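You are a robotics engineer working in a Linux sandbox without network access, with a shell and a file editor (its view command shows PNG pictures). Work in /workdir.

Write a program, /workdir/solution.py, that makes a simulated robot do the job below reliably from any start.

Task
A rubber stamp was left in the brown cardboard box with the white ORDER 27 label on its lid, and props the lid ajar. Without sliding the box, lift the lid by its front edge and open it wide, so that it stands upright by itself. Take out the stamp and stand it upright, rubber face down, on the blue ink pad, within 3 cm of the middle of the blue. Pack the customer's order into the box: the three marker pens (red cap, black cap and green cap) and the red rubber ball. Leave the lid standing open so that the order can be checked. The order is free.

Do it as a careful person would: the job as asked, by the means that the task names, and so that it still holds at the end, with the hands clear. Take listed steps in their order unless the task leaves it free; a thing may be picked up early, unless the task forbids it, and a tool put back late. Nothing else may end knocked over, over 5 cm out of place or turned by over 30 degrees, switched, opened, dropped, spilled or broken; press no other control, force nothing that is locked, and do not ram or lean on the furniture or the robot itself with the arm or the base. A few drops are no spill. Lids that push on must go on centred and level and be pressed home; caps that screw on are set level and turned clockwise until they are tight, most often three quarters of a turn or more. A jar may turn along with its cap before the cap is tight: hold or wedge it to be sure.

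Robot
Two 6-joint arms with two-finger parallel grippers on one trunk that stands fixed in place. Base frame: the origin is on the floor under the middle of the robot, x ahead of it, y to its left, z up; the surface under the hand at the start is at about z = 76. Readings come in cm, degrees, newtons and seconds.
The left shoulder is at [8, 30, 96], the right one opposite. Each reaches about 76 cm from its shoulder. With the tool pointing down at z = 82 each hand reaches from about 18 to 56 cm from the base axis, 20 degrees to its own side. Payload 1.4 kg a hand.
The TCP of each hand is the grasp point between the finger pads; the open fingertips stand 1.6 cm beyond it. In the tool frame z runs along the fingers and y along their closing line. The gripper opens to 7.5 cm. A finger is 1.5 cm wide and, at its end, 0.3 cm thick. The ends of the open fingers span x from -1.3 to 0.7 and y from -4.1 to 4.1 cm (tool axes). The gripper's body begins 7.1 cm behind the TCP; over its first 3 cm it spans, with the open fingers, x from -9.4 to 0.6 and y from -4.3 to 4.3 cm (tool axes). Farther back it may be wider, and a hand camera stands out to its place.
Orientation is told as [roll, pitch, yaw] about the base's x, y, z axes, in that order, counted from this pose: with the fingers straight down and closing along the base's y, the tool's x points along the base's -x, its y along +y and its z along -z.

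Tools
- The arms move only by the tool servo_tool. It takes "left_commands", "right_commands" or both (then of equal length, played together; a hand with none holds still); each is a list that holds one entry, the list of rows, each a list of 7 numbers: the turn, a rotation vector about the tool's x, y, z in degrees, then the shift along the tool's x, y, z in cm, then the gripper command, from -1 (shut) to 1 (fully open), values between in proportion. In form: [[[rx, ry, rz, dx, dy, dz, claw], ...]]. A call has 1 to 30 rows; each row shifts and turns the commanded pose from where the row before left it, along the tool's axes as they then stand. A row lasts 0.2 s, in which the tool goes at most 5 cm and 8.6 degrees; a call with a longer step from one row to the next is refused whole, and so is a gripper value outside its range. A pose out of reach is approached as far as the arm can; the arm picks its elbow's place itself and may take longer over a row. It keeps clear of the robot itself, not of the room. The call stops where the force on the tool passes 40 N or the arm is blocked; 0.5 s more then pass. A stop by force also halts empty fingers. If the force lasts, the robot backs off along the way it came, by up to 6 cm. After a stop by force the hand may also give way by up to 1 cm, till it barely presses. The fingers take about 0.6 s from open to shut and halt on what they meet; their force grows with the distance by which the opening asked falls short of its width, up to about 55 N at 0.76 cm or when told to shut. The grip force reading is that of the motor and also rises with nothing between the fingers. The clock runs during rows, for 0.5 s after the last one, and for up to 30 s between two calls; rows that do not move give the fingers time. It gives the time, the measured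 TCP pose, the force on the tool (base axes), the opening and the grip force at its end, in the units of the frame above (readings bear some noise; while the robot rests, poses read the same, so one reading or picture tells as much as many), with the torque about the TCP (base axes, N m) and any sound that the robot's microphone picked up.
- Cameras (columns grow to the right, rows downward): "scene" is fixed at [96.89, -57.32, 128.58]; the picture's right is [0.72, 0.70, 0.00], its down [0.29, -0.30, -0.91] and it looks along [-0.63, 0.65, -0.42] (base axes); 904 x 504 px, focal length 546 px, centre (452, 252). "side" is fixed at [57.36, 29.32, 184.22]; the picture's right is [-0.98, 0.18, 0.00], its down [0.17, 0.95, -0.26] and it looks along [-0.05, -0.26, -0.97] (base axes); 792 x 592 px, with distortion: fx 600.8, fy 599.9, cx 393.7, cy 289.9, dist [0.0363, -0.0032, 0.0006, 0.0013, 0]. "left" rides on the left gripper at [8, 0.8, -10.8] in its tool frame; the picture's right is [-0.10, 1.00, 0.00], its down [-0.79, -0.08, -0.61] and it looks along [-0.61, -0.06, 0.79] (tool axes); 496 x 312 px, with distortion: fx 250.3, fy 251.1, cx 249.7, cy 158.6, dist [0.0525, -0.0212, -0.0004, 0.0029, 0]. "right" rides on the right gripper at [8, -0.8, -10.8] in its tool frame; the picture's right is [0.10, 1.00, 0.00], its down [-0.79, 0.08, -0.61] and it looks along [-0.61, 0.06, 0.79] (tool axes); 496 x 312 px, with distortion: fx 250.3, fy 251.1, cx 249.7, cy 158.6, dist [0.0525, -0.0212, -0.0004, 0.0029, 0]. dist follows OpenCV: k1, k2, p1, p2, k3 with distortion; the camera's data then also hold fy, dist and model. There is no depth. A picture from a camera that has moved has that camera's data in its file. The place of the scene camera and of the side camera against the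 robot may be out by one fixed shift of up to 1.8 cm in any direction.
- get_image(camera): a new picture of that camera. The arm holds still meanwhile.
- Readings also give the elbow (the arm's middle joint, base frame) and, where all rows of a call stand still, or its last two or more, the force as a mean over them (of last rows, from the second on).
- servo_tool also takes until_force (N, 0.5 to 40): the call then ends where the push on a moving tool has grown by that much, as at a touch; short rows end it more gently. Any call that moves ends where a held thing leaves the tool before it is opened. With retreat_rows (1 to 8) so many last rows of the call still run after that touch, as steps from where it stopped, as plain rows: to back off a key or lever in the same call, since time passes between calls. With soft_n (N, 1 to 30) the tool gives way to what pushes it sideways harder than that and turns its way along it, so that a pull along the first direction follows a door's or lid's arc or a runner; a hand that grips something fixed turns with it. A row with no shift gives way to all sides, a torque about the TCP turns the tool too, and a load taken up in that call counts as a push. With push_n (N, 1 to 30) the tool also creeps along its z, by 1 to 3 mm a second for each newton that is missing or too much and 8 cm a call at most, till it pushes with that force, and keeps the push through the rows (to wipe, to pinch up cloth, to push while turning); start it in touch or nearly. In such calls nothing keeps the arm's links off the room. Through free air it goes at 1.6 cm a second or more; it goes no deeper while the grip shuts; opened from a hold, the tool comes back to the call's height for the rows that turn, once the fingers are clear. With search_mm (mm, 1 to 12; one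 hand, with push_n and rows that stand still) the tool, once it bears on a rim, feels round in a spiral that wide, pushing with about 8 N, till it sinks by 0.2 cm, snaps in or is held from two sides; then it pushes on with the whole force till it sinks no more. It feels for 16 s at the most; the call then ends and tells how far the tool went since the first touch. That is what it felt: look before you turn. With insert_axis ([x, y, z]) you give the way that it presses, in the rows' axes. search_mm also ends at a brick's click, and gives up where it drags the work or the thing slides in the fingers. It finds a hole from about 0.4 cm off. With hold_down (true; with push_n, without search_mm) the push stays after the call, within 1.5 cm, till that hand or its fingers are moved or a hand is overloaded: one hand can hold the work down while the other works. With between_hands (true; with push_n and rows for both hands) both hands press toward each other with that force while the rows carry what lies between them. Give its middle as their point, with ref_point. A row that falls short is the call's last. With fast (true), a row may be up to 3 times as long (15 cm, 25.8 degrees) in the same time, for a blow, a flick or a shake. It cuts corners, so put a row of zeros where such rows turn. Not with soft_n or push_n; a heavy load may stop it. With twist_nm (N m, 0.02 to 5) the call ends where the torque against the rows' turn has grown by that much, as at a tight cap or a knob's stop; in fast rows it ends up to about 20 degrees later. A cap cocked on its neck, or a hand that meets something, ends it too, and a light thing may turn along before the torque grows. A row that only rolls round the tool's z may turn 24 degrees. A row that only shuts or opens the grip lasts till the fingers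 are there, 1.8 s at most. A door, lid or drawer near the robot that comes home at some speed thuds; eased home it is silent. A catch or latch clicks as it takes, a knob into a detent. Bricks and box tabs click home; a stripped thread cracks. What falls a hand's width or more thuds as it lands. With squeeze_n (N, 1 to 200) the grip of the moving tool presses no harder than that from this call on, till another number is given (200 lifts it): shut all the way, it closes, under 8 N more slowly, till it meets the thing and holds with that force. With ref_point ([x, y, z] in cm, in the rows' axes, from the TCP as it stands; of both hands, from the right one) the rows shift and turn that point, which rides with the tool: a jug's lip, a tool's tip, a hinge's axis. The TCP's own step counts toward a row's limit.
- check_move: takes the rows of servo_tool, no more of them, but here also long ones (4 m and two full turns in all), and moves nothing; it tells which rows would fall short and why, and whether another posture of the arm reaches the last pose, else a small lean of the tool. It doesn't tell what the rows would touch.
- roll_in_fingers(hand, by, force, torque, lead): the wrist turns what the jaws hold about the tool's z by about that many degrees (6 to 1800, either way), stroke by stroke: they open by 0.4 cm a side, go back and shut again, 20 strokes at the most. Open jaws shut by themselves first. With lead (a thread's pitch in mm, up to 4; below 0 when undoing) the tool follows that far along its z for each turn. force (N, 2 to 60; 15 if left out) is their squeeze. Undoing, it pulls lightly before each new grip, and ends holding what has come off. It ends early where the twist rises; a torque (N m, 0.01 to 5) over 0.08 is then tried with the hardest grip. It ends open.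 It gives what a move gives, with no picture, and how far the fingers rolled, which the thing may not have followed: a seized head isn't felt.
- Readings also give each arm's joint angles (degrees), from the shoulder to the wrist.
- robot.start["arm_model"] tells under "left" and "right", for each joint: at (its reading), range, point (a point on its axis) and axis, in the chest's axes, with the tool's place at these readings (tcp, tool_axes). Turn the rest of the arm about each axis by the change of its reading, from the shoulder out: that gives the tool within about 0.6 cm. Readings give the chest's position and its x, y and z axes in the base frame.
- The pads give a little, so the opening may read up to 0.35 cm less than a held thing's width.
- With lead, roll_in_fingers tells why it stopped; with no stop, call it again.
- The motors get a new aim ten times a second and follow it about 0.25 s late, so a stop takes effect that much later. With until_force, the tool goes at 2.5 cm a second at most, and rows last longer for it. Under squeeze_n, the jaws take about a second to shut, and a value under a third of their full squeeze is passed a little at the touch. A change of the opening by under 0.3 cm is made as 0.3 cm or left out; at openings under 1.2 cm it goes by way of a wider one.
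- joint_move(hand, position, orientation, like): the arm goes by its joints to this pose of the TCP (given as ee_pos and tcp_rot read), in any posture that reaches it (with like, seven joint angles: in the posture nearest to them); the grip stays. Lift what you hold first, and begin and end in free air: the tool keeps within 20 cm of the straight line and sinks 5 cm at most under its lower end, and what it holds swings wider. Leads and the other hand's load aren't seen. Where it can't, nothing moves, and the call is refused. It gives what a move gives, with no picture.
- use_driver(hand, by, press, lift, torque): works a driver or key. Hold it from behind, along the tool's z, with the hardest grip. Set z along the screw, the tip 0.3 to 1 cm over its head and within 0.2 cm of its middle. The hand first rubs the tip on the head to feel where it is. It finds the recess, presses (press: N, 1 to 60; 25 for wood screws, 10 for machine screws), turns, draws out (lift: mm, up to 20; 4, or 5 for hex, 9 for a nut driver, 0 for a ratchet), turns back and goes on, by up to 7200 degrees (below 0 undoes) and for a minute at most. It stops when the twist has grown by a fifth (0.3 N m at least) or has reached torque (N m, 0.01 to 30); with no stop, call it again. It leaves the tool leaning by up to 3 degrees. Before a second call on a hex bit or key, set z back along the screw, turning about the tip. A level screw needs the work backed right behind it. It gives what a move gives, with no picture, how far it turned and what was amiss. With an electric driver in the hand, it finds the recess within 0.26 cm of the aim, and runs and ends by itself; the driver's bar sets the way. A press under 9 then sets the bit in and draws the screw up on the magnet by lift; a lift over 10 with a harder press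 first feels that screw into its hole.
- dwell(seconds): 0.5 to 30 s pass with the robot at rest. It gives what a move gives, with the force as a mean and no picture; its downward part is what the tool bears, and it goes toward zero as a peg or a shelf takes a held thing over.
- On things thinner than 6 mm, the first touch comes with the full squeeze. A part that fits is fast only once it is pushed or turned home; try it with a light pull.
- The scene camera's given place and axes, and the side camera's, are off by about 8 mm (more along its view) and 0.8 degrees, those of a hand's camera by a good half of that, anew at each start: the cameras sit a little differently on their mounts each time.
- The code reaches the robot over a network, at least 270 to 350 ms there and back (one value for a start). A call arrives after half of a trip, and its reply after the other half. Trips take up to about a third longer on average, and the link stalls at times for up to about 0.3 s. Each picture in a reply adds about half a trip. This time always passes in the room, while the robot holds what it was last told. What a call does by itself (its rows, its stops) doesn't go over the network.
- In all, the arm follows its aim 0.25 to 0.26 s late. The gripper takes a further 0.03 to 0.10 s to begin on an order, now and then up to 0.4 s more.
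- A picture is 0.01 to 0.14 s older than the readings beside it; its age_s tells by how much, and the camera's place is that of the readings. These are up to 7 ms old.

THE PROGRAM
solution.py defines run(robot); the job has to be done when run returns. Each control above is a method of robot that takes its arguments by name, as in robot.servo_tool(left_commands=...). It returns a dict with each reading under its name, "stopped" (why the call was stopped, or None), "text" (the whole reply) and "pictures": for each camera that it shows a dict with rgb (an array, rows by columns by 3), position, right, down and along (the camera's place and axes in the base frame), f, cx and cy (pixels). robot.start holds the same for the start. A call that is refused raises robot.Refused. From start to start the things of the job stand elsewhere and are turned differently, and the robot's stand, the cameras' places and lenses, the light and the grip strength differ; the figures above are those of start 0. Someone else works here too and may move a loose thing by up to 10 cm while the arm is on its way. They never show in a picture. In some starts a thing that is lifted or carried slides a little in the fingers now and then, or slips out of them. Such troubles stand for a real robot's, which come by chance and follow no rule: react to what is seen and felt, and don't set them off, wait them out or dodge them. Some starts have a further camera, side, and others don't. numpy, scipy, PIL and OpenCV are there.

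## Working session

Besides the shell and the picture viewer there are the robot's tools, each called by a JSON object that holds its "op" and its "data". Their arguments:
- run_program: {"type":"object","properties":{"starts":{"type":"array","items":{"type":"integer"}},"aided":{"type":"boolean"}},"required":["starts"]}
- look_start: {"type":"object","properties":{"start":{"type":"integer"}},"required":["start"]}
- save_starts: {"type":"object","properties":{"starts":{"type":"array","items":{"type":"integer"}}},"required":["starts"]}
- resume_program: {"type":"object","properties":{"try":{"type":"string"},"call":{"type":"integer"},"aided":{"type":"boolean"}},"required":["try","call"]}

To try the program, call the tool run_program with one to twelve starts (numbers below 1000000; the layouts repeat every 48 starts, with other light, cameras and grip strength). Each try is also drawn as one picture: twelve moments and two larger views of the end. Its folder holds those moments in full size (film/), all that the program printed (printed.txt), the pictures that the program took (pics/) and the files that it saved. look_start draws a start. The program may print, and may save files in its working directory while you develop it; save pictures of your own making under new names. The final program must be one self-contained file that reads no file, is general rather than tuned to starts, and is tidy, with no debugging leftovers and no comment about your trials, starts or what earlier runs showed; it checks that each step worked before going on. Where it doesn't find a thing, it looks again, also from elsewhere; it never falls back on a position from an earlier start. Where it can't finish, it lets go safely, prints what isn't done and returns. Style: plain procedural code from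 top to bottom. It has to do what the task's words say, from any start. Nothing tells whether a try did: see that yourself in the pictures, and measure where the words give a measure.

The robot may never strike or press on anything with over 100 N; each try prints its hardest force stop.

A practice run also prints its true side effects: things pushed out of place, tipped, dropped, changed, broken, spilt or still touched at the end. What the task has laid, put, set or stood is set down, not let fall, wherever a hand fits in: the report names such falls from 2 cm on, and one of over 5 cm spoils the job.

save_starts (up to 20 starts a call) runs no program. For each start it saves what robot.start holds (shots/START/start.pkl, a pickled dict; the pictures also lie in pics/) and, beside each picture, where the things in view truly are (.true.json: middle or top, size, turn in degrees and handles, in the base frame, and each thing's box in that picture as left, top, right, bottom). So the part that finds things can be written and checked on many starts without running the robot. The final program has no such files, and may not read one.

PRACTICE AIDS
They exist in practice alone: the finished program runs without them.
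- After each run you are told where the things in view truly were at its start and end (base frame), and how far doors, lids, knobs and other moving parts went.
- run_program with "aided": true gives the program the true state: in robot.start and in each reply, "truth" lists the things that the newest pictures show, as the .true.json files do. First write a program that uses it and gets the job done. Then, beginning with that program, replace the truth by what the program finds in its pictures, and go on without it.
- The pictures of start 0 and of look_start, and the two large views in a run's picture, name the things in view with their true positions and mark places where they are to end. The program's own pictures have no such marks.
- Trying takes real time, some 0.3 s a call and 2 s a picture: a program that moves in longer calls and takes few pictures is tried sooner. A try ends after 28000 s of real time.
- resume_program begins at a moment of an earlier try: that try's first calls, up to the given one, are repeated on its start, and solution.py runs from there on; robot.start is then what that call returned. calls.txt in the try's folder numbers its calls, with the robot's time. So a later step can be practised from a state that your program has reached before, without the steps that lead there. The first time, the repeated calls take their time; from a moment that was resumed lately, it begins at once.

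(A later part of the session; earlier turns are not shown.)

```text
truly, parts that move: box lid turns from 0 (shut) to 98 (open) degrees: 7.7 at the start, 7.7 to 7.7 on the way, 7.7 at the end; lid right flap turns from 73 (shut) to 0 (open) degrees: 0 at the start, 0 to 0 on the way, 0 at the end; lid right flap turns from 73 (shut) to 0 (open) degrees: 0 at the start, 0 to 0 on the way, 0 at the end; lid right back tab turns from 88 (shut) to 0 (open) degrees: 0 at the start, 0 to 0 on the way, 0 at the end; lid right back tab turns from 88 (shut) to 0 (open) degrees: 0 at the start, 0 to 0 on the way, 0 at the end; lid right corner tab turns from 85 (shut) to 0 (open) degrees: 0 at the start, 0 to 0 on the way, 0 at the end; lid right corner tab turns from 85 (shut) to 0 (open) degrees: 0 at the start, 0 to 0 on the way, 0 at the end; box lid turns from 0 (shut) to 98 (open) degrees: -0 at the start, -0 to -0 on the way, -0 at the end
The lid stands open, the stamp is on the pad and the order is packed.

start 174: the program ran to its end; ended at 586 s after 220 calls; force stops 0; side effects: none; picture: runs/034_start174/film.png
truly, at the start (base frame, cm): box lid middle [60.3, -10.0, 82.3], turned to 7.7 degrees (shut 0.0, open 98.0); ink pad top [51.3, 38.4, 77.4], turned -11.0 degrees; marker pen middle [42.0, 12.0, 76.9], turned 0.0 degrees; marker pen middle [52.0, 14.0, 76.9], turned -115.0 degrees; marker pen middle [46.0, -30.0, 76.9], turned 0.0 degrees; rubber ball middle [35.3, 23.2, 78.2], turned -99.0 degrees; ink pad middle [52.0, 42.0, 76.8], turned -11.0 degrees; lid right flap middle [62.8, 25.9, 76.1], turned to 0.0 degrees (shut 73.0, open 0.0); lid right flap middle [63.3, 25.4, 76.3], turned to 0.0 degrees (shut 73.0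, open 0.0); lid right back tab middle [63.4, 40.2, 76.3], turned to 0.0 degrees (shut 88.0, open 0.0); lid right back tab middle [63.1, 40.7, 76.1], turned to 0.0 degrees (shut 88.0, open 0.0); order box middle [59.9, -10.0, 78.9], turned 0.0 degrees; lid right corner tab middle [62.7, 12.3, 76.1], turned to 0.0 degrees (shut 85.0, open 0.0); lid right corner tab middle [63.3, 11.8, 76.3], turned to 0.0 degrees (shut 85.0, open 0.0); box lid middle [46.9, -64.4, 93.6], turned to -0.0 degrees (shut 0.0, open 98.0); box lid middle [47.0, -65.3, 87.2], turned to -0.0 degrees (shut 0.0, open 98.0)
truly, at the end (base frame, cm): box lid middle [77.7, -10.0, 87.5], turned to 96.8 degrees (shut 0.0, open 98.0); rubber stamp middle [51.0, 39.2, 81.3], turned -11.0 degrees; ink pad top [51.3, 38.4, 77.4], turned -11.0 degrees; marker pen middle [56.8, -14.7, 77.1], turned 3.0 degrees; order box tray top [60.0, -10.0, 76.2], turned 0.0 degrees; marker pen middle [58.3, -11.0, 77.1], turned 180.0 degrees; marker pen middle [57.1, -8.0, 77.1], turned 3.0 degrees; rubber ball middle [57.4, -4.0, 78.4], turned -126.0 degrees; ink pad middle [52.0, 42.0, 76.8], turned -11.0 degrees; box lid middle [46.9, -64.4, 93.6], turned to -0.0 degrees (shut 0.0, open 98.0); box lid middle [47.1, -65.3, 100.1], turned to -0.0 degrees (shut 0.0, open 98.0); takeaway box middle [46.7, -65.3, 98.2], turned 176.0 degrees; takeaway box middle [46.3, -63.4, 111.1], turned 176.0 degrees; box lid middle [47.0, -65.3, 87.2], turned to -0.0 degrees (shut 0.0, open 98.0); box lid middle [46.6, -63.4, 112.9], turned to -0.0 degrees (shut 0.0, open 98.0); box lid middle [46.8, -65.8, 106.5], turned to -0.0 degrees (shut 0.0, open 98.0)
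truly, parts that move: box lid turns from 0 (shut) to 98 (open) degrees: 7.7 at the start, 7.7 to 7.7 on the way, 7.7 at the end; lid right flap turns from 73 (shut) to 0 (open) degrees: 0 at the start, 0 to 0 on the way, 0 at the end; lid right flap turns from 73 (shut) to 0 (open) degrees: 0 at the start, 0 to 0 on the way, 0 at the end; lid right back tab turns from 88 (shut) to 0 (open) degrees: 0 at the start, 0 to 0 on the way, 0 at the end; lid right back tab turns from 88 (shut) to 0 (open) degrees: 0 at the start, 0 to 0 on the way, 0 at the end; lid right corner tab turns from 85 (shut) to 0 (open) degrees: 0 at the start, 0 to 0 on the way, 0 at the end; lid right corner tab turns from 85 (shut) to 0 (open) degrees: 0 at the start, 0 to 0 on the way, 0 at the end; box lid turns from 0 (shut) to 98 (open) degrees: -0 at the start, -0 to -0 on the way, -0 at the end
The lid stands open, the stamp is on the pad and the order is packed.

start 175: the program ran to its end; ended at 672 s after 252 calls; force stops 0; side effects: none; picture: runs/034_start175/film.png
truly, at the start (base frame, cm): box lid middle [65.3, -10.0, 82.3], turned to 7.7 degrees (shut 0.0, open 98.0); ink pad top [60.5, 37.4, 77.4], turned 85.0 degrees; marker pen middle [47.0, 12.0, 76.9], turned 0.0 degrees; marker pen middle [57.0, 14.0, 76.9], turned -115.0 degrees; marker pen middle [51.0, -30.0, 76.9], turned 0.0 degrees; rubber ball middle [43.6, 35.1, 78.2], turned -6.0 degrees; ink pad middle [56.9, 37.7, 76.8], turned 85.0 degrees; lid right flap middle [67.8, 25.9, 76.1], turned to 0.0 degrees (shut 73.0, open 0.0); lid right flap middle [68.3, 25.4, 76.3], turned to 0.0 degrees (shut 73.0, open 0.0); order box middle [64.9, -10.0, 78.9], turned 0.0 degrees; lid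 right back tab middle [68.1, 40.7, 76.1], turned to 0.0 degrees (shut 88.0, open 0.0); lid right back tab middle [68.4, 40.2, 76.3], turned to 0.0 degrees (shut 88.0, open 0.0); lid right corner tab middle [67.7, 12.3, 76.1], turned to 0.0 degrees (shut 85.0, open 0.0); lid right corner tab middle [68.3, 11.8, 76.3], turned to 0.0 degrees (shut 85.0, open 0.0); box lid middle [51.9, -64.4, 93.6], turned to -0.0 degrees (shut 0.0, open 98.0); box lid middle [52.0, -65.3, 87.2], turned to -0.0 degrees (shut 0.0, open 98.0)
truly, at the end (base frame, cm): box lid middle [82.7, -10.0, 87.5], turned to 96.8 degrees (shut 0.0, open 98.0); rubber stamp middle [61.2, 37.3, 81.3], turned -98.0 degrees; ink pad top [60.5, 37.4, 77.4], turned 85.0 degrees; marker pen middle [62.5, -15.0, 77.1], turned 0.0 degrees; order box tray top [65.0, -10.0, 76.2], turned 0.0 degrees; marker pen middle [63.6, -10.8, 77.1], turned 178.0 degrees; marker pen middle [62.4, -7.8, 77.1], turned -3.0 degrees; rubber ball middle [62.1, -3.2, 78.4], turned -3.0 degrees; ink pad middle [56.9, 37.7, 76.8], turned 85.0 degrees; box lid middle [51.9, -64.4, 93.6], turned to -0.0 degrees (shut 0.0, open 98.0); box lid middle [52.1, -65.3, 100.1], turned to -0.0 degrees (shut 0.0, open 98.0); takeaway box middle [51.6, -64.4, 91.8], turned 177.0 degrees; takeaway box middle [51.7, -65.3, 98.2], turned 176.0 degrees; takeaway box middle [51.3, -63.4, 111.1], turned 176.0 degrees; box lid middle [52.0, -65.3, 87.2], turned to -0.0 degrees (shut 0.0, open 98.0); box lid middle [51.6, -63.4, 112.9], turned to -0.0 degrees (shut 0.0, open 98.0)
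truly, parts that move: box lid turns from 0 (shut) to 98 (open) degrees: 7.7 at the start, 7.7 to 97 on the way, 96.8 at the end; lid right flap turns from 73 (shut) to 0 (open) degrees: 0 at the start, 0 to 0 on the way, 0 at the end; lid right flap turns from 73 (shut) to 0 (open) degrees: 0 at the start, 0 to 0 on the way, 0 at the end; lid right back tab turns from 88 (shut) to 0 (open) degrees: 0 at the start, 0 to 0 on the way, 0 at the end; lid right back tab turns from 88 (shut) to 0 (open) degrees: 0 at the start, 0 to 0 on the way, 0 at the end; lid right corner tab turns from 85 (shut) to 0 (open) degrees: 0 at the start, 0 to 0 on the way, 0 at the end; lid right corner tab turns from 85 (shut) to 0 (open) degrees: 0 at the start, 0 to 0 on the way, 0 at the end; box lid turns from 0 (shut) to 98 (open) degrees: -0 at the start, -0 to -0 on the way, -0 at the end
The lid stands open, the stamp is on the pad and the order is packed.

start 176: the program ran to its end; ended at 575 s after 215 calls; force stops 0; side effects: none; picture: runs/034_start176/film.png
truly, at the start (base frame, cm): box lid middle [60.3, -5.0, 82.3], turned to 7.7 degrees (shut 0.0, open 98.0); ink pad top [45.2, 50.6, 77.4], turned -174.0 degrees; marker pen middle [42.0, 17.0, 76.9], turned 0.0 degrees; marker pen middle [52.0, 19.0, 76.9], turned -115.0 degrees; marker pen middle [46.0, -25.0, 76.9], turned 0.0 degrees; rubber ball middle [34.9, 39.4, 78.2], turned -100.0 degrees; ink pad middle [45.6, 47.0, 76.8], turned -174.0 degrees; lid right flap middle [62.8, 30.9, 76.1], turned to 0.0 degrees (shut 73.0, open 0.0); lid right flap middle [63.3, 30.4, 76.3], turned to 0.0 degrees (shut 73.0, open 0.0); lid right corner tab middle [62.7, 17.3, 76.1], turned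 to 0.0 degrees (shut 85.0, open 0.0); lid right corner tab middle [63.3, 16.8, 76.3], turned to 0.0 degrees (shut 85.0, open 0.0); lid right back tab middle [63.4, 45.2, 76.3], turned to 0.0 degrees (shut 88.0, open 0.0); lid right back tab middle [63.1, 45.7, 76.1], turned to 0.0 degrees (shut 88.0, open 0.0); box lid middle [46.9, -59.4, 93.6], turned to -0.0 degrees (shut 0.0, open 98.0); takeaway box middle [46.6, -59.4, 91.8], turned 177.0 degrees; box lid middle [47.0, -60.3, 87.2], turned to -0.0 degrees (shut 0.0, open 98.0)
truly, at the end (base frame, cm): box lid middle [77.5, -5.0, 87.6], turned to 95.8 degrees (shut 0.0, open 98.0); rubber stamp middle [45.1, 50.7, 81.3], turned 7.0 degrees; ink pad top [45.2, 50.6, 77.4], turned -174.0 degrees; marker pen middle [57.9, -9.9, 77.1], turned -1.0 degrees; order box tray top [60.0, -5.0, 76.2], turned 0.0 degrees; marker pen middle [57.7, -2.5, 77.1], turned -173.0 degrees; marker pen middle [58.9, -6.4, 77.1], turned 0.0 degrees; rubber ball middle [58.9, 1.9, 78.4], turned -124.0 degrees; ink pad middle [45.6, 47.0, 76.8], turned -174.0 degrees; box lid middle [46.9, -59.4, 93.6], turned to -0.0 degrees (shut 0.0, open 98.0); box lid middle [47.1, -60.3, 100.1], turned to -0.0 degrees (shut 0.0, open 98.0); takeaway box middle [46.6, -59.4, 91.8], turned 177.0 degrees; takeaway box middle [46.7, -60.3, 98.2], turned 176.0 degrees; takeaway box middle [46.3, -58.4, 111.1], turned 176.0 degrees; box lid middle [47.0, -60.3, 87.2], turned to -0.0 degrees (shut 0.0, open 98.0); box lid middle [46.8, -60.8, 106.5], turned to -0.0 degrees (shut 0.0, open 98.0)
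truly, parts that move: box lid turns from 0 (shut) to 98 (open) degrees: 7.7 at the start, 7.7 to 7.7 on the way, 7.7 at the end; lid right flap turns from 73 (shut) to 0 (open) degrees: 0 at the start, 0 to 0 on the way, 0 at the end; lid right flap turns from 73 (shut) to 0 (open) degrees: 0 at the start, 0 to 0 on the way, 0 at the end; lid right corner tab turns from 85 (shut) to 0 (open) degrees: 0 at the start, 0 to 0 on the way, 0 at the end; lid right corner tab turns from 85 (shut) to 0 (open) degrees: 0 at the start, 0 to 0 on the way, 0 at the end; lid right back tab turns from 88 (shut) to 0 (open) degrees: 0 at the start, 0 to 0 on the way, 0 at the end; lid right back tab turns from 88 (shut) to 0 (open) degrees: 0 at the start, 0 to 0 on the way, 0 at the end; box lid turns from 0 (shut) to 98 (open) degrees: -0 at the start, -0 to -0 on the way, -0 at the end
The lid stands open, the stamp is on the pad and the order is packed.

start 177: the program ran to its end; ended at 629 s after 238 calls; force stops 0; side effects: none; picture: runs/034_start177/film.png
truly, at the start (base frame, cm): box lid middle [65.3, -5.0, 82.3], turned to 7.7 degrees (shut 0.0, open 98.0); ink pad top [59.0, 45.3, 77.4], turned 131.0 degrees; marker pen middle [47.0, 17.0, 76.9], turned 0.0 degrees; marker pen middle [57.0, 19.0, 76.9], turned -115.0 degrees; marker pen middle [51.0, -25.0, 76.9], turned 0.0 degrees; rubber ball middle [42.6, 32.4, 78.2], turned 173.0 degrees; ink pad middle [56.3, 42.9, 76.8], turned 131.0 degrees; lid right flap middle [67.8, 30.9, 76.1], turned to 0.0 degrees (shut 73.0, open 0.0); lid right flap middle [68.3, 30.4, 76.3], turned to 0.0 degrees (shut 73.0, open 0.0); box lid middle [51.9, -59.4, 93.6], turned to -0.0 degrees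 (shut 0.0, open 98.0); box lid middle [52.0, -60.3, 87.2], turned to -0.0 degrees (shut 0.0, open 98.0); lid right corner tab middle [67.7, 17.3, 76.1], turned to 0.0 degrees (shut 85.0, open 0.0); box lid middle [52.2, -59.6, 80.8], turned to -0.0 degrees (shut 0.0, open 98.0); lid right corner tab middle [68.3, 16.8, 76.3], turned to 0.0 degrees (shut 85.0, open 0.0); box lid middle [52.1, -60.3, 100.1], turned to -0.0 degrees (shut 0.0, open 98.0); takeaway box middle [51.8, -59.6, 78.9], turned 176.0 degrees
truly, at the end (base frame, cm): box lid middle [82.3, -5.0, 87.8], turned to 94.6 degrees (shut 0.0, open 98.0); rubber stamp middle [59.4, 45.6, 81.3], turned -49.0 degrees; ink pad top [59.0, 45.3, 77.4], turned 131.0 degrees; marker pen middle [63.3, -9.8, 77.1], turned -1.0 degrees; order box tray top [65.0, -5.0, 76.2], turned 0.0 degrees; marker pen middle [61.2, -2.6, 77.1], turned -179.0 degrees; marker pen middle [62.5, -6.2, 77.1], turned 2.0 degrees; rubber ball middle [63.0, 2.0, 78.4], turned -180.0 degrees; box lid middle [51.9, -59.4, 93.6], turned to -0.0 degrees (shut 0.0, open 98.0); box lid middle [52.1, -60.3, 100.1], turned to -0.0 degrees (shut 0.0, open 98.0); takeaway box middle [51.7, -60.3, 98.2], turned 176.0 degrees; ink pad middle [56.3, 42.9, 76.8], turned 131.0 degrees; box lid middle [52.0, -60.3, 87.2], turned to -0.0 degrees (shut 0.0, open 98.0); takeaway box middle [51.3, -58.4, 111.1], turned 176.0 degrees; box lid middle [51.8, -60.8, 106.5], turned to -0.0 degrees (shut 0.0, open 98.0); takeaway box middle [51.5, -60.8, 104.6], turned 177.0 degrees
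truly, parts that move: box lid turns from 0 (shut) to 98 (open) degrees: 7.7 at the start, 7.7 to 95 on the way, 94.6 at the end; lid right flap turns from 73 (shut) to 0 (open) degrees: 0 at the start, 0 to 0 on the way, 0 at the end; lid right flap turns from 73 (shut) to 0 (open) degrees: 0 at the start, 0 to 0 on the way, 0 at the end; box lid turns from 0 (shut) to 98 (open) degrees: -0 at the start, -0 to -0 on the way, -0 at the end; box lid turns from 0 (shut) to 98 (open) degrees: -0 at the start, -0 to -0 on the way, -0 at the end; lid right corner tab turns from 85 (shut) to 0 (open) degrees: 0 at the start, 0 to 0 on the way, 0 at the end; box lid turns from 0 (shut) to 98 (open) degrees: -0 at the start, -0 to -0 on the way, -0 at the end; lid right corner tab turns from 85 (shut) to 0 (open) degrees: 0 at the start, 0 to 0 on the way, 0 at the end
The lid stands open, the stamp is on the pad and the order is packed.

start 268: the program ran to its end; ended at 494 s after 196 calls; force stops 0; side effects: none; picture: runs/034_start268/film.png
truly, at the start (base frame, cm): box lid middle [42.6, -49.7, 82.3], turned to 7.7 degrees (shut 0.0, open 98.0); ink pad top [64.2, -7.8, 77.4], turned 17.0 degrees; marker pen middle [45.3, -21.2, 76.9], turned -45.0 degrees; marker pen middle [53.7, -26.9, 76.9], turned -160.0 degrees; marker pen middle [18.4, -53.7, 76.9], turned -45.0 degrees; rubber ball middle [44.6, -12.1, 78.2], turned 77.0 degrees; order box middle [42.4, -49.5, 78.9], turned -45.0 degrees; box lid middle [-5.3, -78.7, 93.6], turned to -0.0 degrees (shut 0.0, open 98.0); box lid middle [-5.9, -79.4, 87.2], turned to -0.0 degrees (shut 0.0, open 98.0); box lid middle [-5.2, -79.1, 80.8], turned to -0.0 degrees (shut 0.0, open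 98.0); box lid middle [-5.9, -79.5, 100.1], turned to -0.0 degrees (shut 0.0, open 98.0); takeaway box middle [-6.6, -79.4, 104.6], turned 132.0 degrees; takeaway box middle [-5.1, -77.5, 111.1], turned 131.0 degrees; box lid middle [-6.3, -79.7, 106.5], turned to -0.0 degrees (shut 0.0, open 98.0); box lid middle [11.3, -98.2, 87.2], turned to -0.0 degrees (shut 0.0, open 98.0); box lid middle [-4.8, -77.8, 112.9], turned to -0.0 degrees (shut 0.0, open 98.0)
truly, at the end (base frame, cm): box lid middle [55.0, -62.3, 87.5], turned to 96.9 degrees (shut 0.0, open 98.0); rubber stamp middle [64.5, -7.9, 81.3], turned -156.0 degrees; ink pad top [64.2, -7.8, 77.4], turned 17.0 degrees; marker pen middle [39.8, -48.5, 77.1], turned -42.0 degrees; order box tray top [42.6, -49.6, 76.2], turned -46.0 degrees; marker pen middle [37.8, -51.4, 77.1], turned 136.0 degrees; marker pen middle [43.5, -47.2, 77.1], turned -51.0 degrees; rubber ball middle [49.0, -46.8, 78.4], turned 73.0 degrees; order box middle [42.6, -49.5, 78.9], turned -46.0 degrees; lid right corner tab middle [60.2, -36.4, 76.3], turned to 0.0 degrees (shut 85.0, open 0.0); lid right corner tab middle [60.1, -35.6, 76.1], turned to 0.0 degrees (shut 85.0, open 0.0); lid right flap middle [69.8, -26.8, 76.3], turned to 0.0 degrees (shut 73.0, open 0.0); lid right flap middle [69.8, -26.1, 76.1], turned to 0.0 degrees (shut 73.0, open 0.0)
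truly, parts that move: box lid turns from 0 (shut) to 98 (open) degrees: 7.7 at the start, 7.7 to 7.7 on the way, 7.7 at the end; box lid turns from 0 (shut) to 98 (open) degrees: -0 at the start, -0 to -0 on the way, -0 at the end; box lid turns from 0 (shut) to 98 (open) degrees: -0 at the start, -0 to -0 on the way, -0 at the end; box lid turns from 0 (shut) to 98 (open) degrees: -0 at the start, -0 to -0 on the way, -0 at the end; box lid turns from 0 (shut) to 98 (open) degrees: -0 at the start, -0 to -0 on the way, -0 at the end; box lid turns from 0 (shut) to 98 (open) degrees: -0 at the start, -0 to -0 on the way, -0 at the end; box lid turns from 0 (shut) to 98 (open) degrees: -0 at the start, -0 to -0 on the way, -0 at the end; box lid turns from 0 (shut) to 98 (open) degrees: -0 at the start, -0 to -0 on the way, -0 at the end
The lid stands open, the stamp is on the pad and the order is packed.
```

```bash
cd /workdir; cp solution.py dev/solution_034.py; python3 - <<'E'
import cv2,glob,numpy as np
ims=[]
for s in (173,174,176,268):
    f=sorted(glob.glob(f'runs/034_start{s}/film/*'))
    print(s,[x.split('/')[-1] for x in f][-4:])
    im=cv2.imread(f'runs/034_start{s}/film.png')[400:600,960:1280]
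    im=cv2.resize(im,None,fx=2,fy=2,interpolation=cv2.INTER_CUBIC); cv2.putText(im,str(s),(560,50),0,1,(0,255,255),2); ims.append(im)
cv2.imwrite('dev/m.png',np.vstack([np.hstack(ims[:2]),np.hstack(ims[2:])]))
E
```

```text
173 ['08_310s.png', '09_397s.png', '10_528s.png', '11_620s.png']
174 ['08_293s.png', '09_392s.png', '10_494s.png', '11_586s.png']
176 ['08_308s.png', '09_395s.png', '10_506s.png', '11_575s.png']
268 ['08_261s.png', '09_328s.png', '10_412s.png', '11_494s.png']
```

View /workdir/dev/m.png

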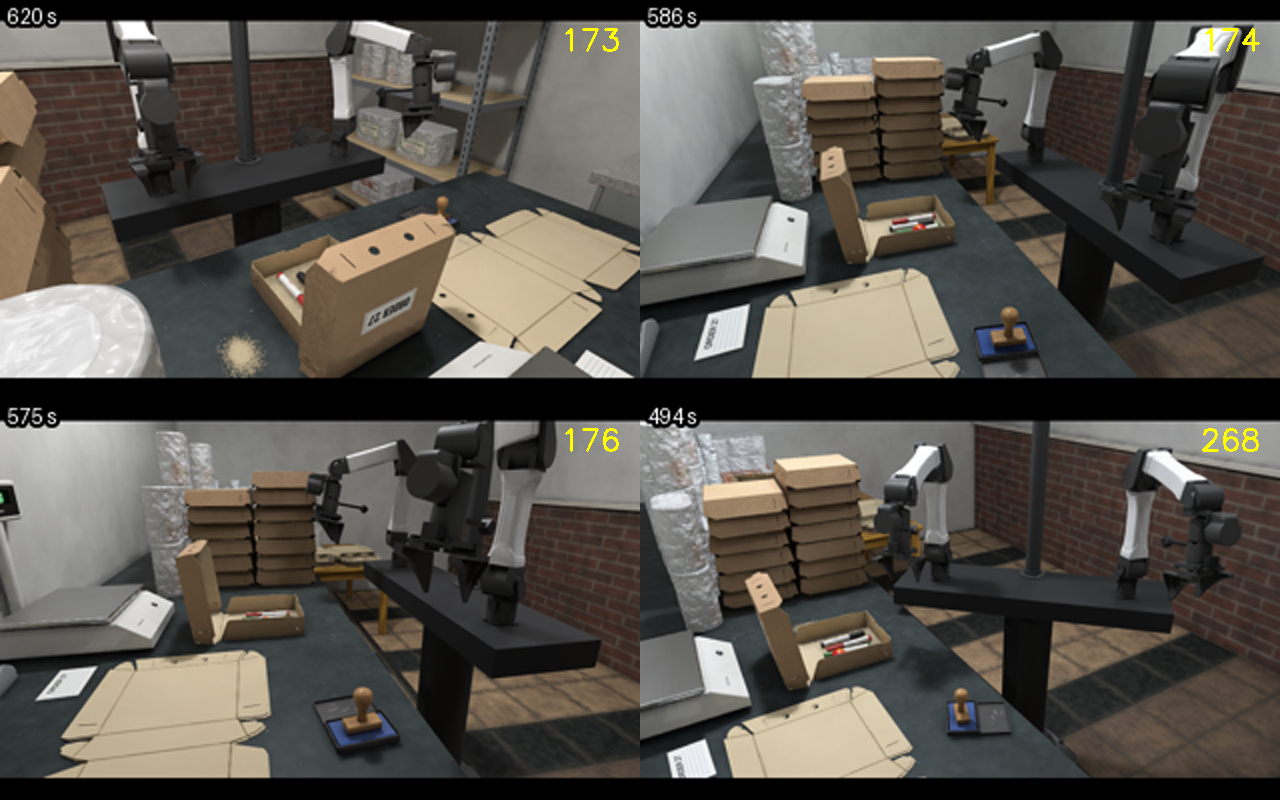

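{"op": "run_program", "data": {"starts": [178,179,180,181,182,183,184,185,186,187,188,189]}}

```text
start 178: the program ran to its end; ended at 615 s after 221 calls; force stops 0; side effects: none; picture: runs/035_start178/film.png
truly, at the start (base frame, cm): box lid middle [60.3, -15.0, 82.3], turned to 7.7 degrees (shut 0.0, open 98.0); ink pad top [47.9, 31.2, 77.4], turned 121.0 degrees; marker pen middle [42.0, 7.0, 76.9], turned 0.0 degrees; marker pen middle [52.0, 9.0, 76.9], turned -115.0 degrees; marker pen middle [46.0, -35.0, 76.9], turned 0.0 degrees; rubber ball middle [38.9, 14.9, 78.2], turned -30.0 degrees; ink pad middle [44.8, 29.3, 76.8], turned 121.0 degrees; order box middle [59.9, -15.0, 78.9], turned 0.0 degrees; lid right back tab middle [63.1, 35.7, 76.1], turned to 0.0 degrees (shut 88.0, open 0.0); lid right back tab middle [63.4, 35.2, 76.3], turned to 0.0 degrees (shut 88.0, open 0.0); lid right flap middle [62.8, 20.9, 76.1], turned to 0.0 degrees (shut 73.0, open 0.0); lid right flap middle [63.3, 20.4, 76.3], turned to 0.0 degrees (shut 73.0, open 0.0); tray right flap middle [64.0, 51.0, 76.3], turned to -0.0 degrees (shut 90.0, open 0.0); tray right flap middle [63.8, 51.5, 76.1], turned to 0.0 degrees (shut 90.0, open 0.0); lid right corner tab middle [62.7, 7.3, 76.1], turned to 0.0 degrees (shut 85.0, open 0.0); lid right corner tab middle [63.3, 6.8, 76.3], turned to 0.0 degrees (shut 85.0, open 0.0)
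truly, at the end (base frame, cm): box lid middle [77.8, -15.0, 87.5], turned to 97.0 degrees (shut 0.0, open 98.0); rubber stamp middle [48.2, 30.8, 81.3], turned -67.0 degrees; ink pad top [47.9, 31.2, 77.4], turned 121.0 degrees; marker pen middle [57.0, -19.7, 77.1], turned 0.0 degrees; order box tray top [60.0, -15.0, 76.2], turned 0.0 degrees; marker pen middle [60.0, -15.9, 77.2], turned 177.0 degrees; marker pen middle [61.2, -13.2, 77.1], turned 0.0 degrees; rubber ball middle [56.8, -8.7, 78.4], turned -52.0 degrees; ink pad middle [44.8, 29.3, 76.8], turned 121.0 degrees; order box middle [60.0, -15.0, 78.9], turned 0.0 degrees; box lid middle [46.9, -69.4, 93.6], turned to -0.0 degrees (shut 0.0, open 98.0); box lid middle [47.1, -70.3, 100.1], turned to -0.0 degrees (shut 0.0, open 98.0); lid right back tab middle [63.1, 35.7, 76.1], turned to 0.0 degrees (shut 88.0, open 0.0); box lid middle [47.0, -70.3, 87.2], turned to -0.0 degrees (shut 0.0, open 98.0); lid right back tab middle [63.4, 35.2, 76.3], turned to 0.0 degrees (shut 88.0, open 0.0); tray right flap middle [64.0, 51.0, 76.3], turned to -0.0 degrees (shut 90.0, open 0.0)
truly, parts that move: box lid turns from 0 (shut) to 98 (open) degrees: 7.7 at the start, 7.7 to 97.5 on the way, 97 at the end; lid right back tab turns from 88 (shut) to 0 (open) degrees: 0 at the start, 0 to 0 on the way, 0 at the end; lid right back tab turns from 88 (shut) to 0 (open) degrees: 0 at the start, 0 to 0 on the way, 0 at the end; lid right flap turns from 73 (shut) to 0 (open) degrees: 0 at the start, 0 to 0 on the way, 0 at the end; lid right flap turns from 73 (shut) to 0 (open) degrees: 0 at the start, 0 to 0 on the way, 0 at the end; tray right flap turns from 90 (shut) to 0 (open) degrees: -0 at the start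, -0 to -0 on the way, -0 at the end; tray right flap turns from 90 (shut) to 0 (open) degrees: 0 at the start, 0 to 0 on the way, 0 at the end; lid right corner tab turns from 85 (shut) to 0 (open) degrees: 0 at the start, 0 to 0 on the way, 0 at the end
The lid stands open, the stamp is on the pad and the order is packed.

start 179: the program ran to its end; ended at 3364 s after 1001 calls; force stops 0; side effects: none; picture: runs/035_start179/film.png
truly, at the start (base frame, cm): box lid middle [55.3, -10.0, 82.3], turned to 7.7 degrees (shut 0.0, open 98.0); ink pad top [45.8, 40.5, 77.4], turned -167.0 degrees; marker pen middle [37.0, 12.0, 76.9], turned 0.0 degrees; marker pen middle [47.0, 14.0, 76.9], turned -115.0 degrees; marker pen middle [41.0, -30.0, 76.9], turned 0.0 degrees; rubber ball middle [30.6, 28.4, 78.2], turned 162.0 degrees; ink pad middle [46.6, 37.0, 76.8], turned -167.0 degrees; lid right flap middle [57.8, 25.9, 76.1], turned to 0.0 degrees (shut 73.0, open 0.0); lid right flap middle [58.3, 25.4, 76.3], turned to 0.0 degrees (shut 73.0, open 0.0); lid right back tab middle [58.4, 40.2, 76.3], turned to 0.0 degrees (shut 88.0, open 0.0); lid right back tab middle [58.1, 40.7, 76.1], turned to 0.0 degrees (shut 88.0, open 0.0); order box middle [54.9, -10.0, 78.9], turned 0.0 degrees; lid right corner tab middle [57.7, 12.3, 76.1], turned to 0.0 degrees (shut 85.0, open 0.0); lid right corner tab middle [58.3, 11.8, 76.3], turned to 0.0 degrees (shut 85.0, open 0.0); tray right flap middle [59.0, 56.0, 76.3], turned to -0.0 degrees (shut 90.0, open 0.0); tray right flap middle [58.8, 56.5, 76.1], turned to 0.0 degrees (shut 90.0, open 0.0)
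truly, at the end (base frame, cm): box lid middle [72.5, -10.0, 87.6], turned to 95.7 degrees (shut 0.0, open 98.0); rubber stamp middle [46.4, 40.6, 81.3], turned 8.0 degrees; ink pad top [45.8, 40.5, 77.4], turned -167.0 degrees; marker pen middle [55.3, -14.9, 77.1], turned 1.0 degrees; order box tray top [55.0, -10.0, 76.2], turned 0.0 degrees; marker pen middle [47.0, 14.0, 76.9], turned -115.0 degrees; marker pen middle [54.2, -11.2, 77.1], turned 1.0 degrees; rubber ball middle [50.3, -4.7, 78.4], turned 175.0 degrees; ink pad middle [46.6, 37.0, 76.8], turned -167.0 degrees; box lid middle [41.9, -64.4, 93.6], turned to -0.0 degrees (shut 0.0, open 98.0); box lid middle [42.1, -65.3, 100.1], turned to -0.0 degrees (shut 0.0, open 98.0); box lid middle [42.0, -65.3, 87.2], turned to -0.0 degrees (shut 0.0, open 98.0); order box middle [55.0, -10.0, 78.9], turned 0.0 degrees; lid right back tab middle [58.1, 40.7, 76.1], turned to 0.0 degrees (shut 88.0, open 0.0); lid right back tab middle [58.4, 40.2, 76.3], turned to 0.0 degrees (shut 88.0, open 0.0); box lid middle [42.2, -64.6, 80.8], turned to -0.0 degrees (shut 0.0, open 98.0)
truly, parts that move: box lid turns from 0 (shut) to 98 (open) degrees: 7.7 at the start, 7.7 to 96.9 on the way, 95.7 at the end; lid right flap turns from 73 (shut) to 0 (open) degrees: 0 at the start, 0 to 0 on the way, 0 at the end; lid right flap turns from 73 (shut) to 0 (open) degrees: 0 at the start, 0 to 0 on the way, 0 at the end; lid right back tab turns from 88 (shut) to 0 (open) degrees: 0 at the start, 0 to 0 on the way, 0 at the end; lid right back tab turns from 88 (shut) to 0 (open) degrees: 0 at the start, 0 to 0 on the way, 0 at the end; lid right corner tab turns from 85 (shut) to 0 (open) degrees: 0 at the start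, 0 to 0 on the way, 0 at the end; lid right corner tab turns from 85 (shut) to 0 (open) degrees: 0 at the start, 0 to 0 on the way, 0 at the end; tray right flap turns from 90 (shut) to 0 (open) degrees: -0 at the start, -0 to -0 on the way, -0 at the end
Setback: the black pen is not to be seen
Setback: the black pen is not to be seen
Setback: the black pen is not to be seen
Setback: the black pen is not to be seen
Setback: the black pen is not to be seen
Setback: the black pen is not to be seen
Setback: the black pen is not to be seen
Not done: pack the black pen

start 180: the program ran to its end; ended at 595 s after 221 calls; force stops 0; side effects: none; picture: runs/035_start180/film.png
truly, at the start (base frame, cm): box lid middle [55.3, -5.0, 82.3], turned to 7.7 degrees (shut 0.0, open 98.0); ink pad top [45.8, 42.2, 77.4], turned 166.0 degrees; marker pen middle [37.0, 17.0, 76.9], turned 0.0 degrees; marker pen middle [47.0, 19.0, 76.9], turned -115.0 degrees; marker pen middle [41.0, -25.0, 76.9], turned 0.0 degrees; rubber ball middle [33.1, 33.2, 78.2], turned -163.0 degrees; ink pad middle [44.9, 38.7, 76.8], turned 166.0 degrees; lid right flap middle [57.8, 30.9, 76.1], turned to 0.0 degrees (shut 73.0, open 0.0); lid right flap middle [58.3, 30.4, 76.3], turned to 0.0 degrees (shut 73.0, open 0.0); lid right corner tab middle [57.7, 17.3, 76.1], turned to 0.0 degrees (shut 85.0, open 0.0); lid right corner tab middle [58.3, 16.8, 76.3], turned to 0.0 degrees (shut 85.0, open 0.0); lid right back tab middle [58.4, 45.2, 76.3], turned to 0.0 degrees (shut 88.0, open 0.0); lid right back tab middle [58.1, 45.7, 76.1], turned to 0.0 degrees (shut 88.0, open 0.0); box lid middle [41.9, -59.4, 93.6], turned to -0.0 degrees (shut 0.0, open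 98.0); box lid middle [42.0, -60.3, 87.2], turned to -0.0 degrees (shut 0.0, open 98.0); box lid middle [42.2, -59.6, 80.8], turned to -0.0 degrees (shut 0.0, open 98.0)
truly, at the end (base frame, cm): box lid middle [72.7, -5.0, 87.5], turned to 96.8 degrees (shut 0.0, open 98.0); rubber stamp middle [45.8, 42.1, 81.3], turned -16.0 degrees; ink pad top [45.8, 42.2, 77.4], turned 166.0 degrees; marker pen middle [51.9, -6.8, 77.1], turned 1.0 degrees; order box tray top [55.0, -5.0, 76.2], turned 0.0 degrees; marker pen middle [54.7, -10.2, 77.1], turned -177.0 degrees; marker pen middle [52.1, -2.9, 77.2], turned 1.0 degrees; rubber ball middle [51.3, 1.6, 78.4], turned 161.0 degrees; ink pad middle [44.9, 38.7, 76.8], turned 166.0 degrees; box lid middle [41.9, -59.4, 93.6], turned to -0.0 degrees (shut 0.0, open 98.0); box lid middle [42.1, -60.3, 100.1], turned to -0.0 degrees (shut 0.0, open 98.0); takeaway box middle [41.6, -59.4, 91.8], turned 177.0 degrees; box lid middle [42.0, -60.3, 87.2], turned to -0.0 degrees (shut 0.0, open 98.0); box lid middle [41.8, -60.8, 106.5], turned to -0.0 degrees (shut 0.0, open 98.0); box lid middle [41.6, -58.4, 112.9], turned to -0.0 degrees (shut 0.0, open 98.0); box lid middle [42.2, -59.6, 80.8], turned to -0.0 degrees (shut 0.0, open 98.0)
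truly, parts that move: box lid turns from 0 (shut) to 98 (open) degrees: 7.7 at the start, 7.7 to 7.7 on the way, 7.7 at the end; lid right flap turns from 73 (shut) to 0 (open) degrees: 0 at the start, 0 to 0 on the way, 0 at the end; lid right flap turns from 73 (shut) to 0 (open) degrees: 0 at the start, 0 to 0 on the way, 0 at the end; lid right corner tab turns from 85 (shut) to 0 (open) degrees: 0 at the start, 0 to 0 on the way, 0 at the end; lid right corner tab turns from 85 (shut) to 0 (open) degrees: 0 at the start, 0 to 0 on the way, 0 at the end; lid right back tab turns from 88 (shut) to 0 (open) degrees: 0 at the start, 0 to 0 on the way, 0 at the end; lid right back tab turns from 88 (shut) to 0 (open) degrees: 0 at the start, 0 to 0 on the way, 0 at the end; box lid turns from 0 (shut) to 98 (open) degrees: -0 at the start, -0 to -0 on the way, -0 at the end
The lid stands open, the stamp is on the pad and the order is packed.

start 181: the program ran to its end; ended at 581 s after 210 calls; force stops 0; side effects: none; picture: runs/035_start181/film.png
truly, at the start (base frame, cm): box lid middle [60.3, -5.0, 82.3], turned to 7.7 degrees (shut 0.0, open 98.0); ink pad top [54.3, 41.1, 77.4], turned 0.0 degrees; marker pen middle [42.0, 17.0, 76.9], turned 0.0 degrees; marker pen middle [52.0, 19.0, 76.9], turned -115.0 degrees; marker pen middle [46.0, -25.0, 76.9], turned 0.0 degrees; rubber ball middle [35.1, 36.1, 78.2], turned -39.0 degrees; ink pad middle [54.3, 44.7, 76.8], turned 0.0 degrees; lid right flap middle [62.8, 30.9, 76.1], turned to 0.0 degrees (shut 73.0, open 0.0); lid right flap middle [63.3, 30.4, 76.3], turned to 0.0 degrees (shut 73.0, open 0.0); lid right corner tab middle [62.7, 17.3, 76.1], turned to 0.0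 degrees (shut 85.0, open 0.0); lid right corner tab middle [63.3, 16.8, 76.3], turned to 0.0 degrees (shut 85.0, open 0.0); box lid middle [46.9, -59.4, 93.6], turned to -0.0 degrees (shut 0.0, open 98.0); lid right back tab middle [63.4, 45.2, 76.3], turned to 0.0 degrees (shut 88.0, open 0.0); lid right back tab middle [63.1, 45.7, 76.1], turned to 0.0 degrees (shut 88.0, open 0.0); box lid middle [47.0, -60.3, 87.2], turned to -0.0 degrees (shut 0.0, open 98.0); box lid middle [47.2, -59.6, 80.8], turned to -0.0 degrees (shut 0.0, open 98.0)
truly, at the end (base frame, cm): box lid middle [77.8, -5.0, 87.5], turned to 97.3 degrees (shut 0.0, open 98.0); rubber stamp middle [54.4, 41.4, 81.3], turned -9.0 degrees; ink pad top [54.3, 41.1, 77.4], turned 0.0 degrees; marker pen middle [57.8, -6.5, 77.1], turned -2.0 degrees; order box tray top [60.0, -5.0, 76.2], turned 0.0 degrees; marker pen middle [60.5, -9.9, 77.1], turned -177.0 degrees; marker pen middle [56.8, -2.9, 77.1], turned -3.0 degrees; rubber ball middle [57.4, 1.3, 78.4], turned -174.0 degrees; box lid middle [46.9, -59.4, 93.6], turned to -0.0 degrees (shut 0.0, open 98.0); box lid middle [47.1, -60.3, 100.1], turned to -0.0 degrees (shut 0.0, open 98.0); takeaway box middle [46.6, -59.4, 91.8], turned 177.0 degrees; takeaway box middle [46.7, -60.3, 98.2], turned 176.0 degrees; takeaway box middle [46.3, -58.4, 111.1], turned 176.0 degrees; ink pad middle [54.3, 44.7, 76.8], turned 0.0 degrees; box lid middle [47.0, -60.3, 87.2], turned to -0.0 degrees (shut 0.0, open 98.0); box lid middle [46.8, -60.8, 106.5], turned to -0.0 degrees (shut 0.0, open 98.0)
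truly, parts that move: box lid turns from 0 (shut) to 98 (open) degrees: 7.7 at the start, 7.7 to 7.7 on the way, 7.7 at the end; lid right flap turns from 73 (shut) to 0 (open) degrees: 0 at the start, 0 to 0 on the way, 0 at the end; lid right flap turns from 73 (shut) to 0 (open) degrees: 0 at the start, 0 to 0 on the way, 0 at the end; lid right corner tab turns from 85 (shut) to 0 (open) degrees: 0 at the start, 0 to 0 on the way, 0 at the end; lid right corner tab turns from 85 (shut) to 0 (open) degrees: 0 at the start, 0 to 0 on the way, 0 at the end; box lid turns from 0 (shut) to 98 (open) degrees: -0 at the start, -0 to -0 on the way, -0 at the end; lid right back tab turns from 88 (shut) to 0 (open) degrees: 0 at the start, 0 to 0 on the way, 0 at the end; lid right back tab turns from 88 (shut) to 0 (open) degrees: 0 at the start, 0 to 0 on the way, 0 at the end
The lid stands open, the stamp is on the pad and the order is packed.

start 182: the program ran to its end; ended at 578 s after 215 calls; force stops 0; side effects: none; picture: runs/035_start182/film.png
truly, at the start (base frame, cm): box lid middle [55.3, -10.0, 82.3], turned to 7.7 degrees (shut 0.0, open 98.0); ink pad top [45.0, 36.1, 77.4], turned 59.0 degrees; marker pen middle [37.0, 12.0, 76.9], turned 0.0 degrees; marker pen middle [47.0, 14.0, 76.9], turned -115.0 degrees; marker pen middle [41.0, -30.0, 76.9], turned 0.0 degrees; rubber ball middle [31.8, 23.2, 78.2], turned 114.0 degrees; ink pad middle [41.9, 38.0, 76.8], turned 59.0 degrees; lid right flap middle [57.8, 25.9, 76.1], turned to 0.0 degrees (shut 73.0, open 0.0); lid right flap middle [58.3, 25.4, 76.3], turned to 0.0 degrees (shut 73.0, open 0.0); lid right back tab middle [58.4, 40.2, 76.3], turned to 0.0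 degrees (shut 88.0, open 0.0); order box middle [54.9, -10.0, 78.9], turned 0.0 degrees; lid right corner tab middle [57.7, 12.3, 76.1], turned to 0.0 degrees (shut 85.0, open 0.0); lid right corner tab middle [58.3, 11.8, 76.3], turned to 0.0 degrees (shut 85.0, open 0.0); box lid middle [41.9, -64.4, 93.6], turned to -0.0 degrees (shut 0.0, open 98.0); tray right flap middle [59.0, 56.0, 76.3], turned to -0.0 degrees (shut 90.0, open 0.0); tray right flap middle [58.8, 56.5, 76.1], turned to 0.0 degrees (shut 90.0, open 0.0)
truly, at the end (base frame, cm): box lid middle [72.2, -10.0, 87.8], turned to 94.1 degrees (shut 0.0, open 98.0); rubber stamp middle [45.0, 36.5, 81.3], turned 54.0 degrees; ink pad top [45.0, 36.1, 77.4], turned 59.0 degrees; marker pen middle [52.9, -11.6, 77.1], turned 1.0 degrees; order box tray top [55.1, -10.0, 76.2], turned 0.0 degrees; marker pen middle [53.5, -14.9, 77.1], turned -177.0 degrees; marker pen middle [54.2, -8.4, 77.1], turned -4.0 degrees; rubber ball middle [49.7, -4.2, 78.4], turned 147.0 degrees; ink pad middle [41.9, 38.0, 76.8], turned 59.0 degrees; box lid middle [41.9, -64.4, 93.6], turned to -0.0 degrees (shut 0.0, open 98.0); box lid middle [42.1, -65.3, 100.1], turned to -0.0 degrees (shut 0.0, open 98.0); box lid middle [42.0, -65.3, 87.2], turned to -0.0 degrees (shut 0.0, open 98.0); box lid middle [41.6, -63.4, 112.9], turned to -0.0 degrees (shut 0.0, open 98.0); box lid middle [41.8, -65.8, 106.5], turned to -0.0 degrees (shut 0.0, open 98.0); order box middle [55.0, -10.0, 78.9], turned 0.0 degrees; takeaway box middle [41.7, -65.3, 85.3], turned 178.0 degrees
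truly, parts that move: box lid turns from 0 (shut) to 98 (open) degrees: 7.7 at the start, 7.7 to 7.7 on the way, 7.7 at the end; lid right flap turns from 73 (shut) to 0 (open) degrees: 0 at the start, 0 to 0 on the way, 0 at the end; lid right flap turns from 73 (shut) to 0 (open) degrees: 0 at the start, 0 to 0 on the way, 0 at the end; lid right back tab turns from 88 (shut) to 0 (open) degrees: 0 at the start, 0 to 0 on the way, 0 at the end; lid right corner tab turns from 85 (shut) to 0 (open) degrees: 0 at the start, 0 to 0 on the way, 0 at the end; lid right corner tab turns from 85 (shut) to 0 (open) degrees: 0 at the start, 0 to 0 on the way, 0 at the end; box lid turns from 0 (shut) to 98 (open) degrees: -0 at the start, -0 to -0 on the way, -0 at the end; tray right flap turns from 90 (shut) to 0 (open) degrees: -0 at the start, -0 to -0 on the way, -0 at the end
The lid stands open, the stamp is on the pad and the order is packed.

start 183: the program ran to its end; ended at 778 s after 263 calls; force stops 0; side effects: none; picture: runs/035_start183/film.png
truly, at the start (base frame, cm): box lid middle [65.3, -10.0, 82.3], turned to 7.7 degrees (shut 0.0, open 98.0); ink pad top [57.4, 30.0, 77.4], turned 1.0 degrees; marker pen middle [47.0, 12.0, 76.9], turned 0.0 degrees; marker pen middle [57.0, 14.0, 76.9], turned -115.0 degrees; marker pen middle [51.0, -30.0, 76.9], turned 0.0 degrees; rubber ball middle [42.0, 26.3, 78.2], turned 36.0 degrees; ink pad middle [57.3, 33.6, 76.8], turned 1.0 degrees; lid right flap middle [67.8, 25.9, 76.1], turned to 0.0 degrees (shut 73.0, open 0.0); lid right flap middle [68.3, 25.4, 76.3], turned to 0.0 degrees (shut 73.0, open 0.0); order box middle [64.9, -10.0, 78.9], turned 0.0 degrees; lid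 right back tab middle [68.1, 40.7, 76.1], turned to 0.0 degrees (shut 88.0, open 0.0); lid right back tab middle [68.4, 40.2, 76.3], turned to 0.0 degrees (shut 88.0, open 0.0); lid right corner tab middle [67.7, 12.3, 76.1], turned to 0.0 degrees (shut 85.0, open 0.0); lid right corner tab middle [68.3, 11.8, 76.3], turned to 0.0 degrees (shut 85.0, open 0.0); box lid middle [51.9, -64.4, 93.6], turned to -0.0 degrees (shut 0.0, open 98.0); box lid middle [52.0, -65.3, 87.2], turned to -0.0 degrees (shut 0.0, open 98.0)
truly, at the end (base frame, cm): box lid middle [81.8, -9.9, 88.1], turned to 91.4 degrees (shut 0.0, open 98.0); rubber stamp middle [57.1, 29.9, 81.3], turned -13.0 degrees; ink pad top [57.4, 30.0, 77.4], turned 1.0 degrees; marker pen middle [64.0, -7.5, 77.2], turned -1.0 degrees; order box tray top [65.2, -9.9, 76.2], turned 0.0 degrees; marker pen middle [64.5, -14.9, 77.1], turned 180.0 degrees; marker pen middle [62.8, -11.7, 77.1], turned 1.0 degrees; rubber ball middle [65.4, -4.2, 78.4], turned 33.0 degrees; ink pad middle [57.3, 33.6, 76.8], turned 1.0 degrees; box lid middle [51.9, -64.4, 93.6], turned to -0.0 degrees (shut 0.0, open 98.0); box lid middle [52.1, -65.3, 100.1], turned to -0.0 degrees (shut 0.0, open 98.0); takeaway box middle [51.6, -64.4, 91.8], turned 177.0 degrees; takeaway box middle [51.7, -65.3, 98.2], turned 176.0 degrees; takeaway box middle [51.3, -63.4, 111.1], turned 176.0 degrees; box lid middle [52.0, -65.3, 87.2], turned to -0.0 degrees (shut 0.0, open 98.0); box lid middle [51.6, -63.4, 112.9], turned to -0.0 degrees (shut 0.0, open 98.0)
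truly, parts that move: box lid turns from 0 (shut) to 98 (open) degrees: 7.7 at the start, 7.7 to 7.7 on the way, 7.7 at the end; lid right flap turns from 73 (shut) to 0 (open) degrees: 0 at the start, 0 to 0 on the way, 0 at the end; lid right flap turns from 73 (shut) to 0 (open) degrees: 0 at the start, 0 to 0 on the way, 0 at the end; lid right back tab turns from 88 (shut) to 0 (open) degrees: 0 at the start, 0 to 0 on the way, 0 at the end; lid right back tab turns from 88 (shut) to 0 (open) degrees: 0 at the start, 0 to 0 on the way, 0 at the end; lid right corner tab turns from 85 (shut) to 0 (open) degrees: 0 at the start, 0 to 0 on the way, 0 at the end; lid right corner tab turns from 85 (shut) to 0 (open) degrees: 0 at the start, 0 to 0 on the way, 0 at the end; box lid turns from 0 (shut) to 98 (open) degrees: -0 at the start, -0 to -0 on the way, -0 at the end
The lid stands open, the stamp is on the pad and the order is packed.

start 184: the program ran to its end; ended at 637 s after 228 calls; force stops 0; side effects: none; picture: runs/035_start184/film.png
truly, at the start (base frame, cm): box lid middle [60.3, -10.0, 82.3], turned to 7.7 degrees (shut 0.0, open 98.0); ink pad top [48.3, 37.4, 77.4], turned -173.0 degrees; marker pen middle [42.0, 12.0, 76.9], turned 0.0 degrees; marker pen middle [52.0, 14.0, 76.9], turned -115.0 degrees; marker pen middle [46.0, -30.0, 76.9], turned 0.0 degrees; rubber ball middle [42.2, 21.4, 78.2], turned -72.0 degrees; ink pad middle [48.7, 33.8, 76.8], turned -173.0 degrees; lid right flap middle [62.8, 25.9, 76.1], turned to 0.0 degrees (shut 73.0, open 0.0); lid right flap middle [63.3, 25.4, 76.3], turned to 0.0 degrees (shut 73.0, open 0.0); lid right back tab middle [63.4, 40.2, 76.3], turned to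 0.0 degrees (shut 88.0, open 0.0); lid right back tab middle [63.1, 40.7, 76.1], turned to 0.0 degrees (shut 88.0, open 0.0); order box middle [59.9, -10.0, 78.9], turned 0.0 degrees; lid right corner tab middle [62.7, 12.3, 76.1], turned to 0.0 degrees (shut 85.0, open 0.0); lid right corner tab middle [63.3, 11.8, 76.3], turned to 0.0 degrees (shut 85.0, open 0.0); box lid middle [46.9, -64.4, 93.6], turned to -0.0 degrees (shut 0.0, open 98.0); box lid middle [47.0, -65.3, 87.2], turned to -0.0 degrees (shut 0.0, open 98.0)
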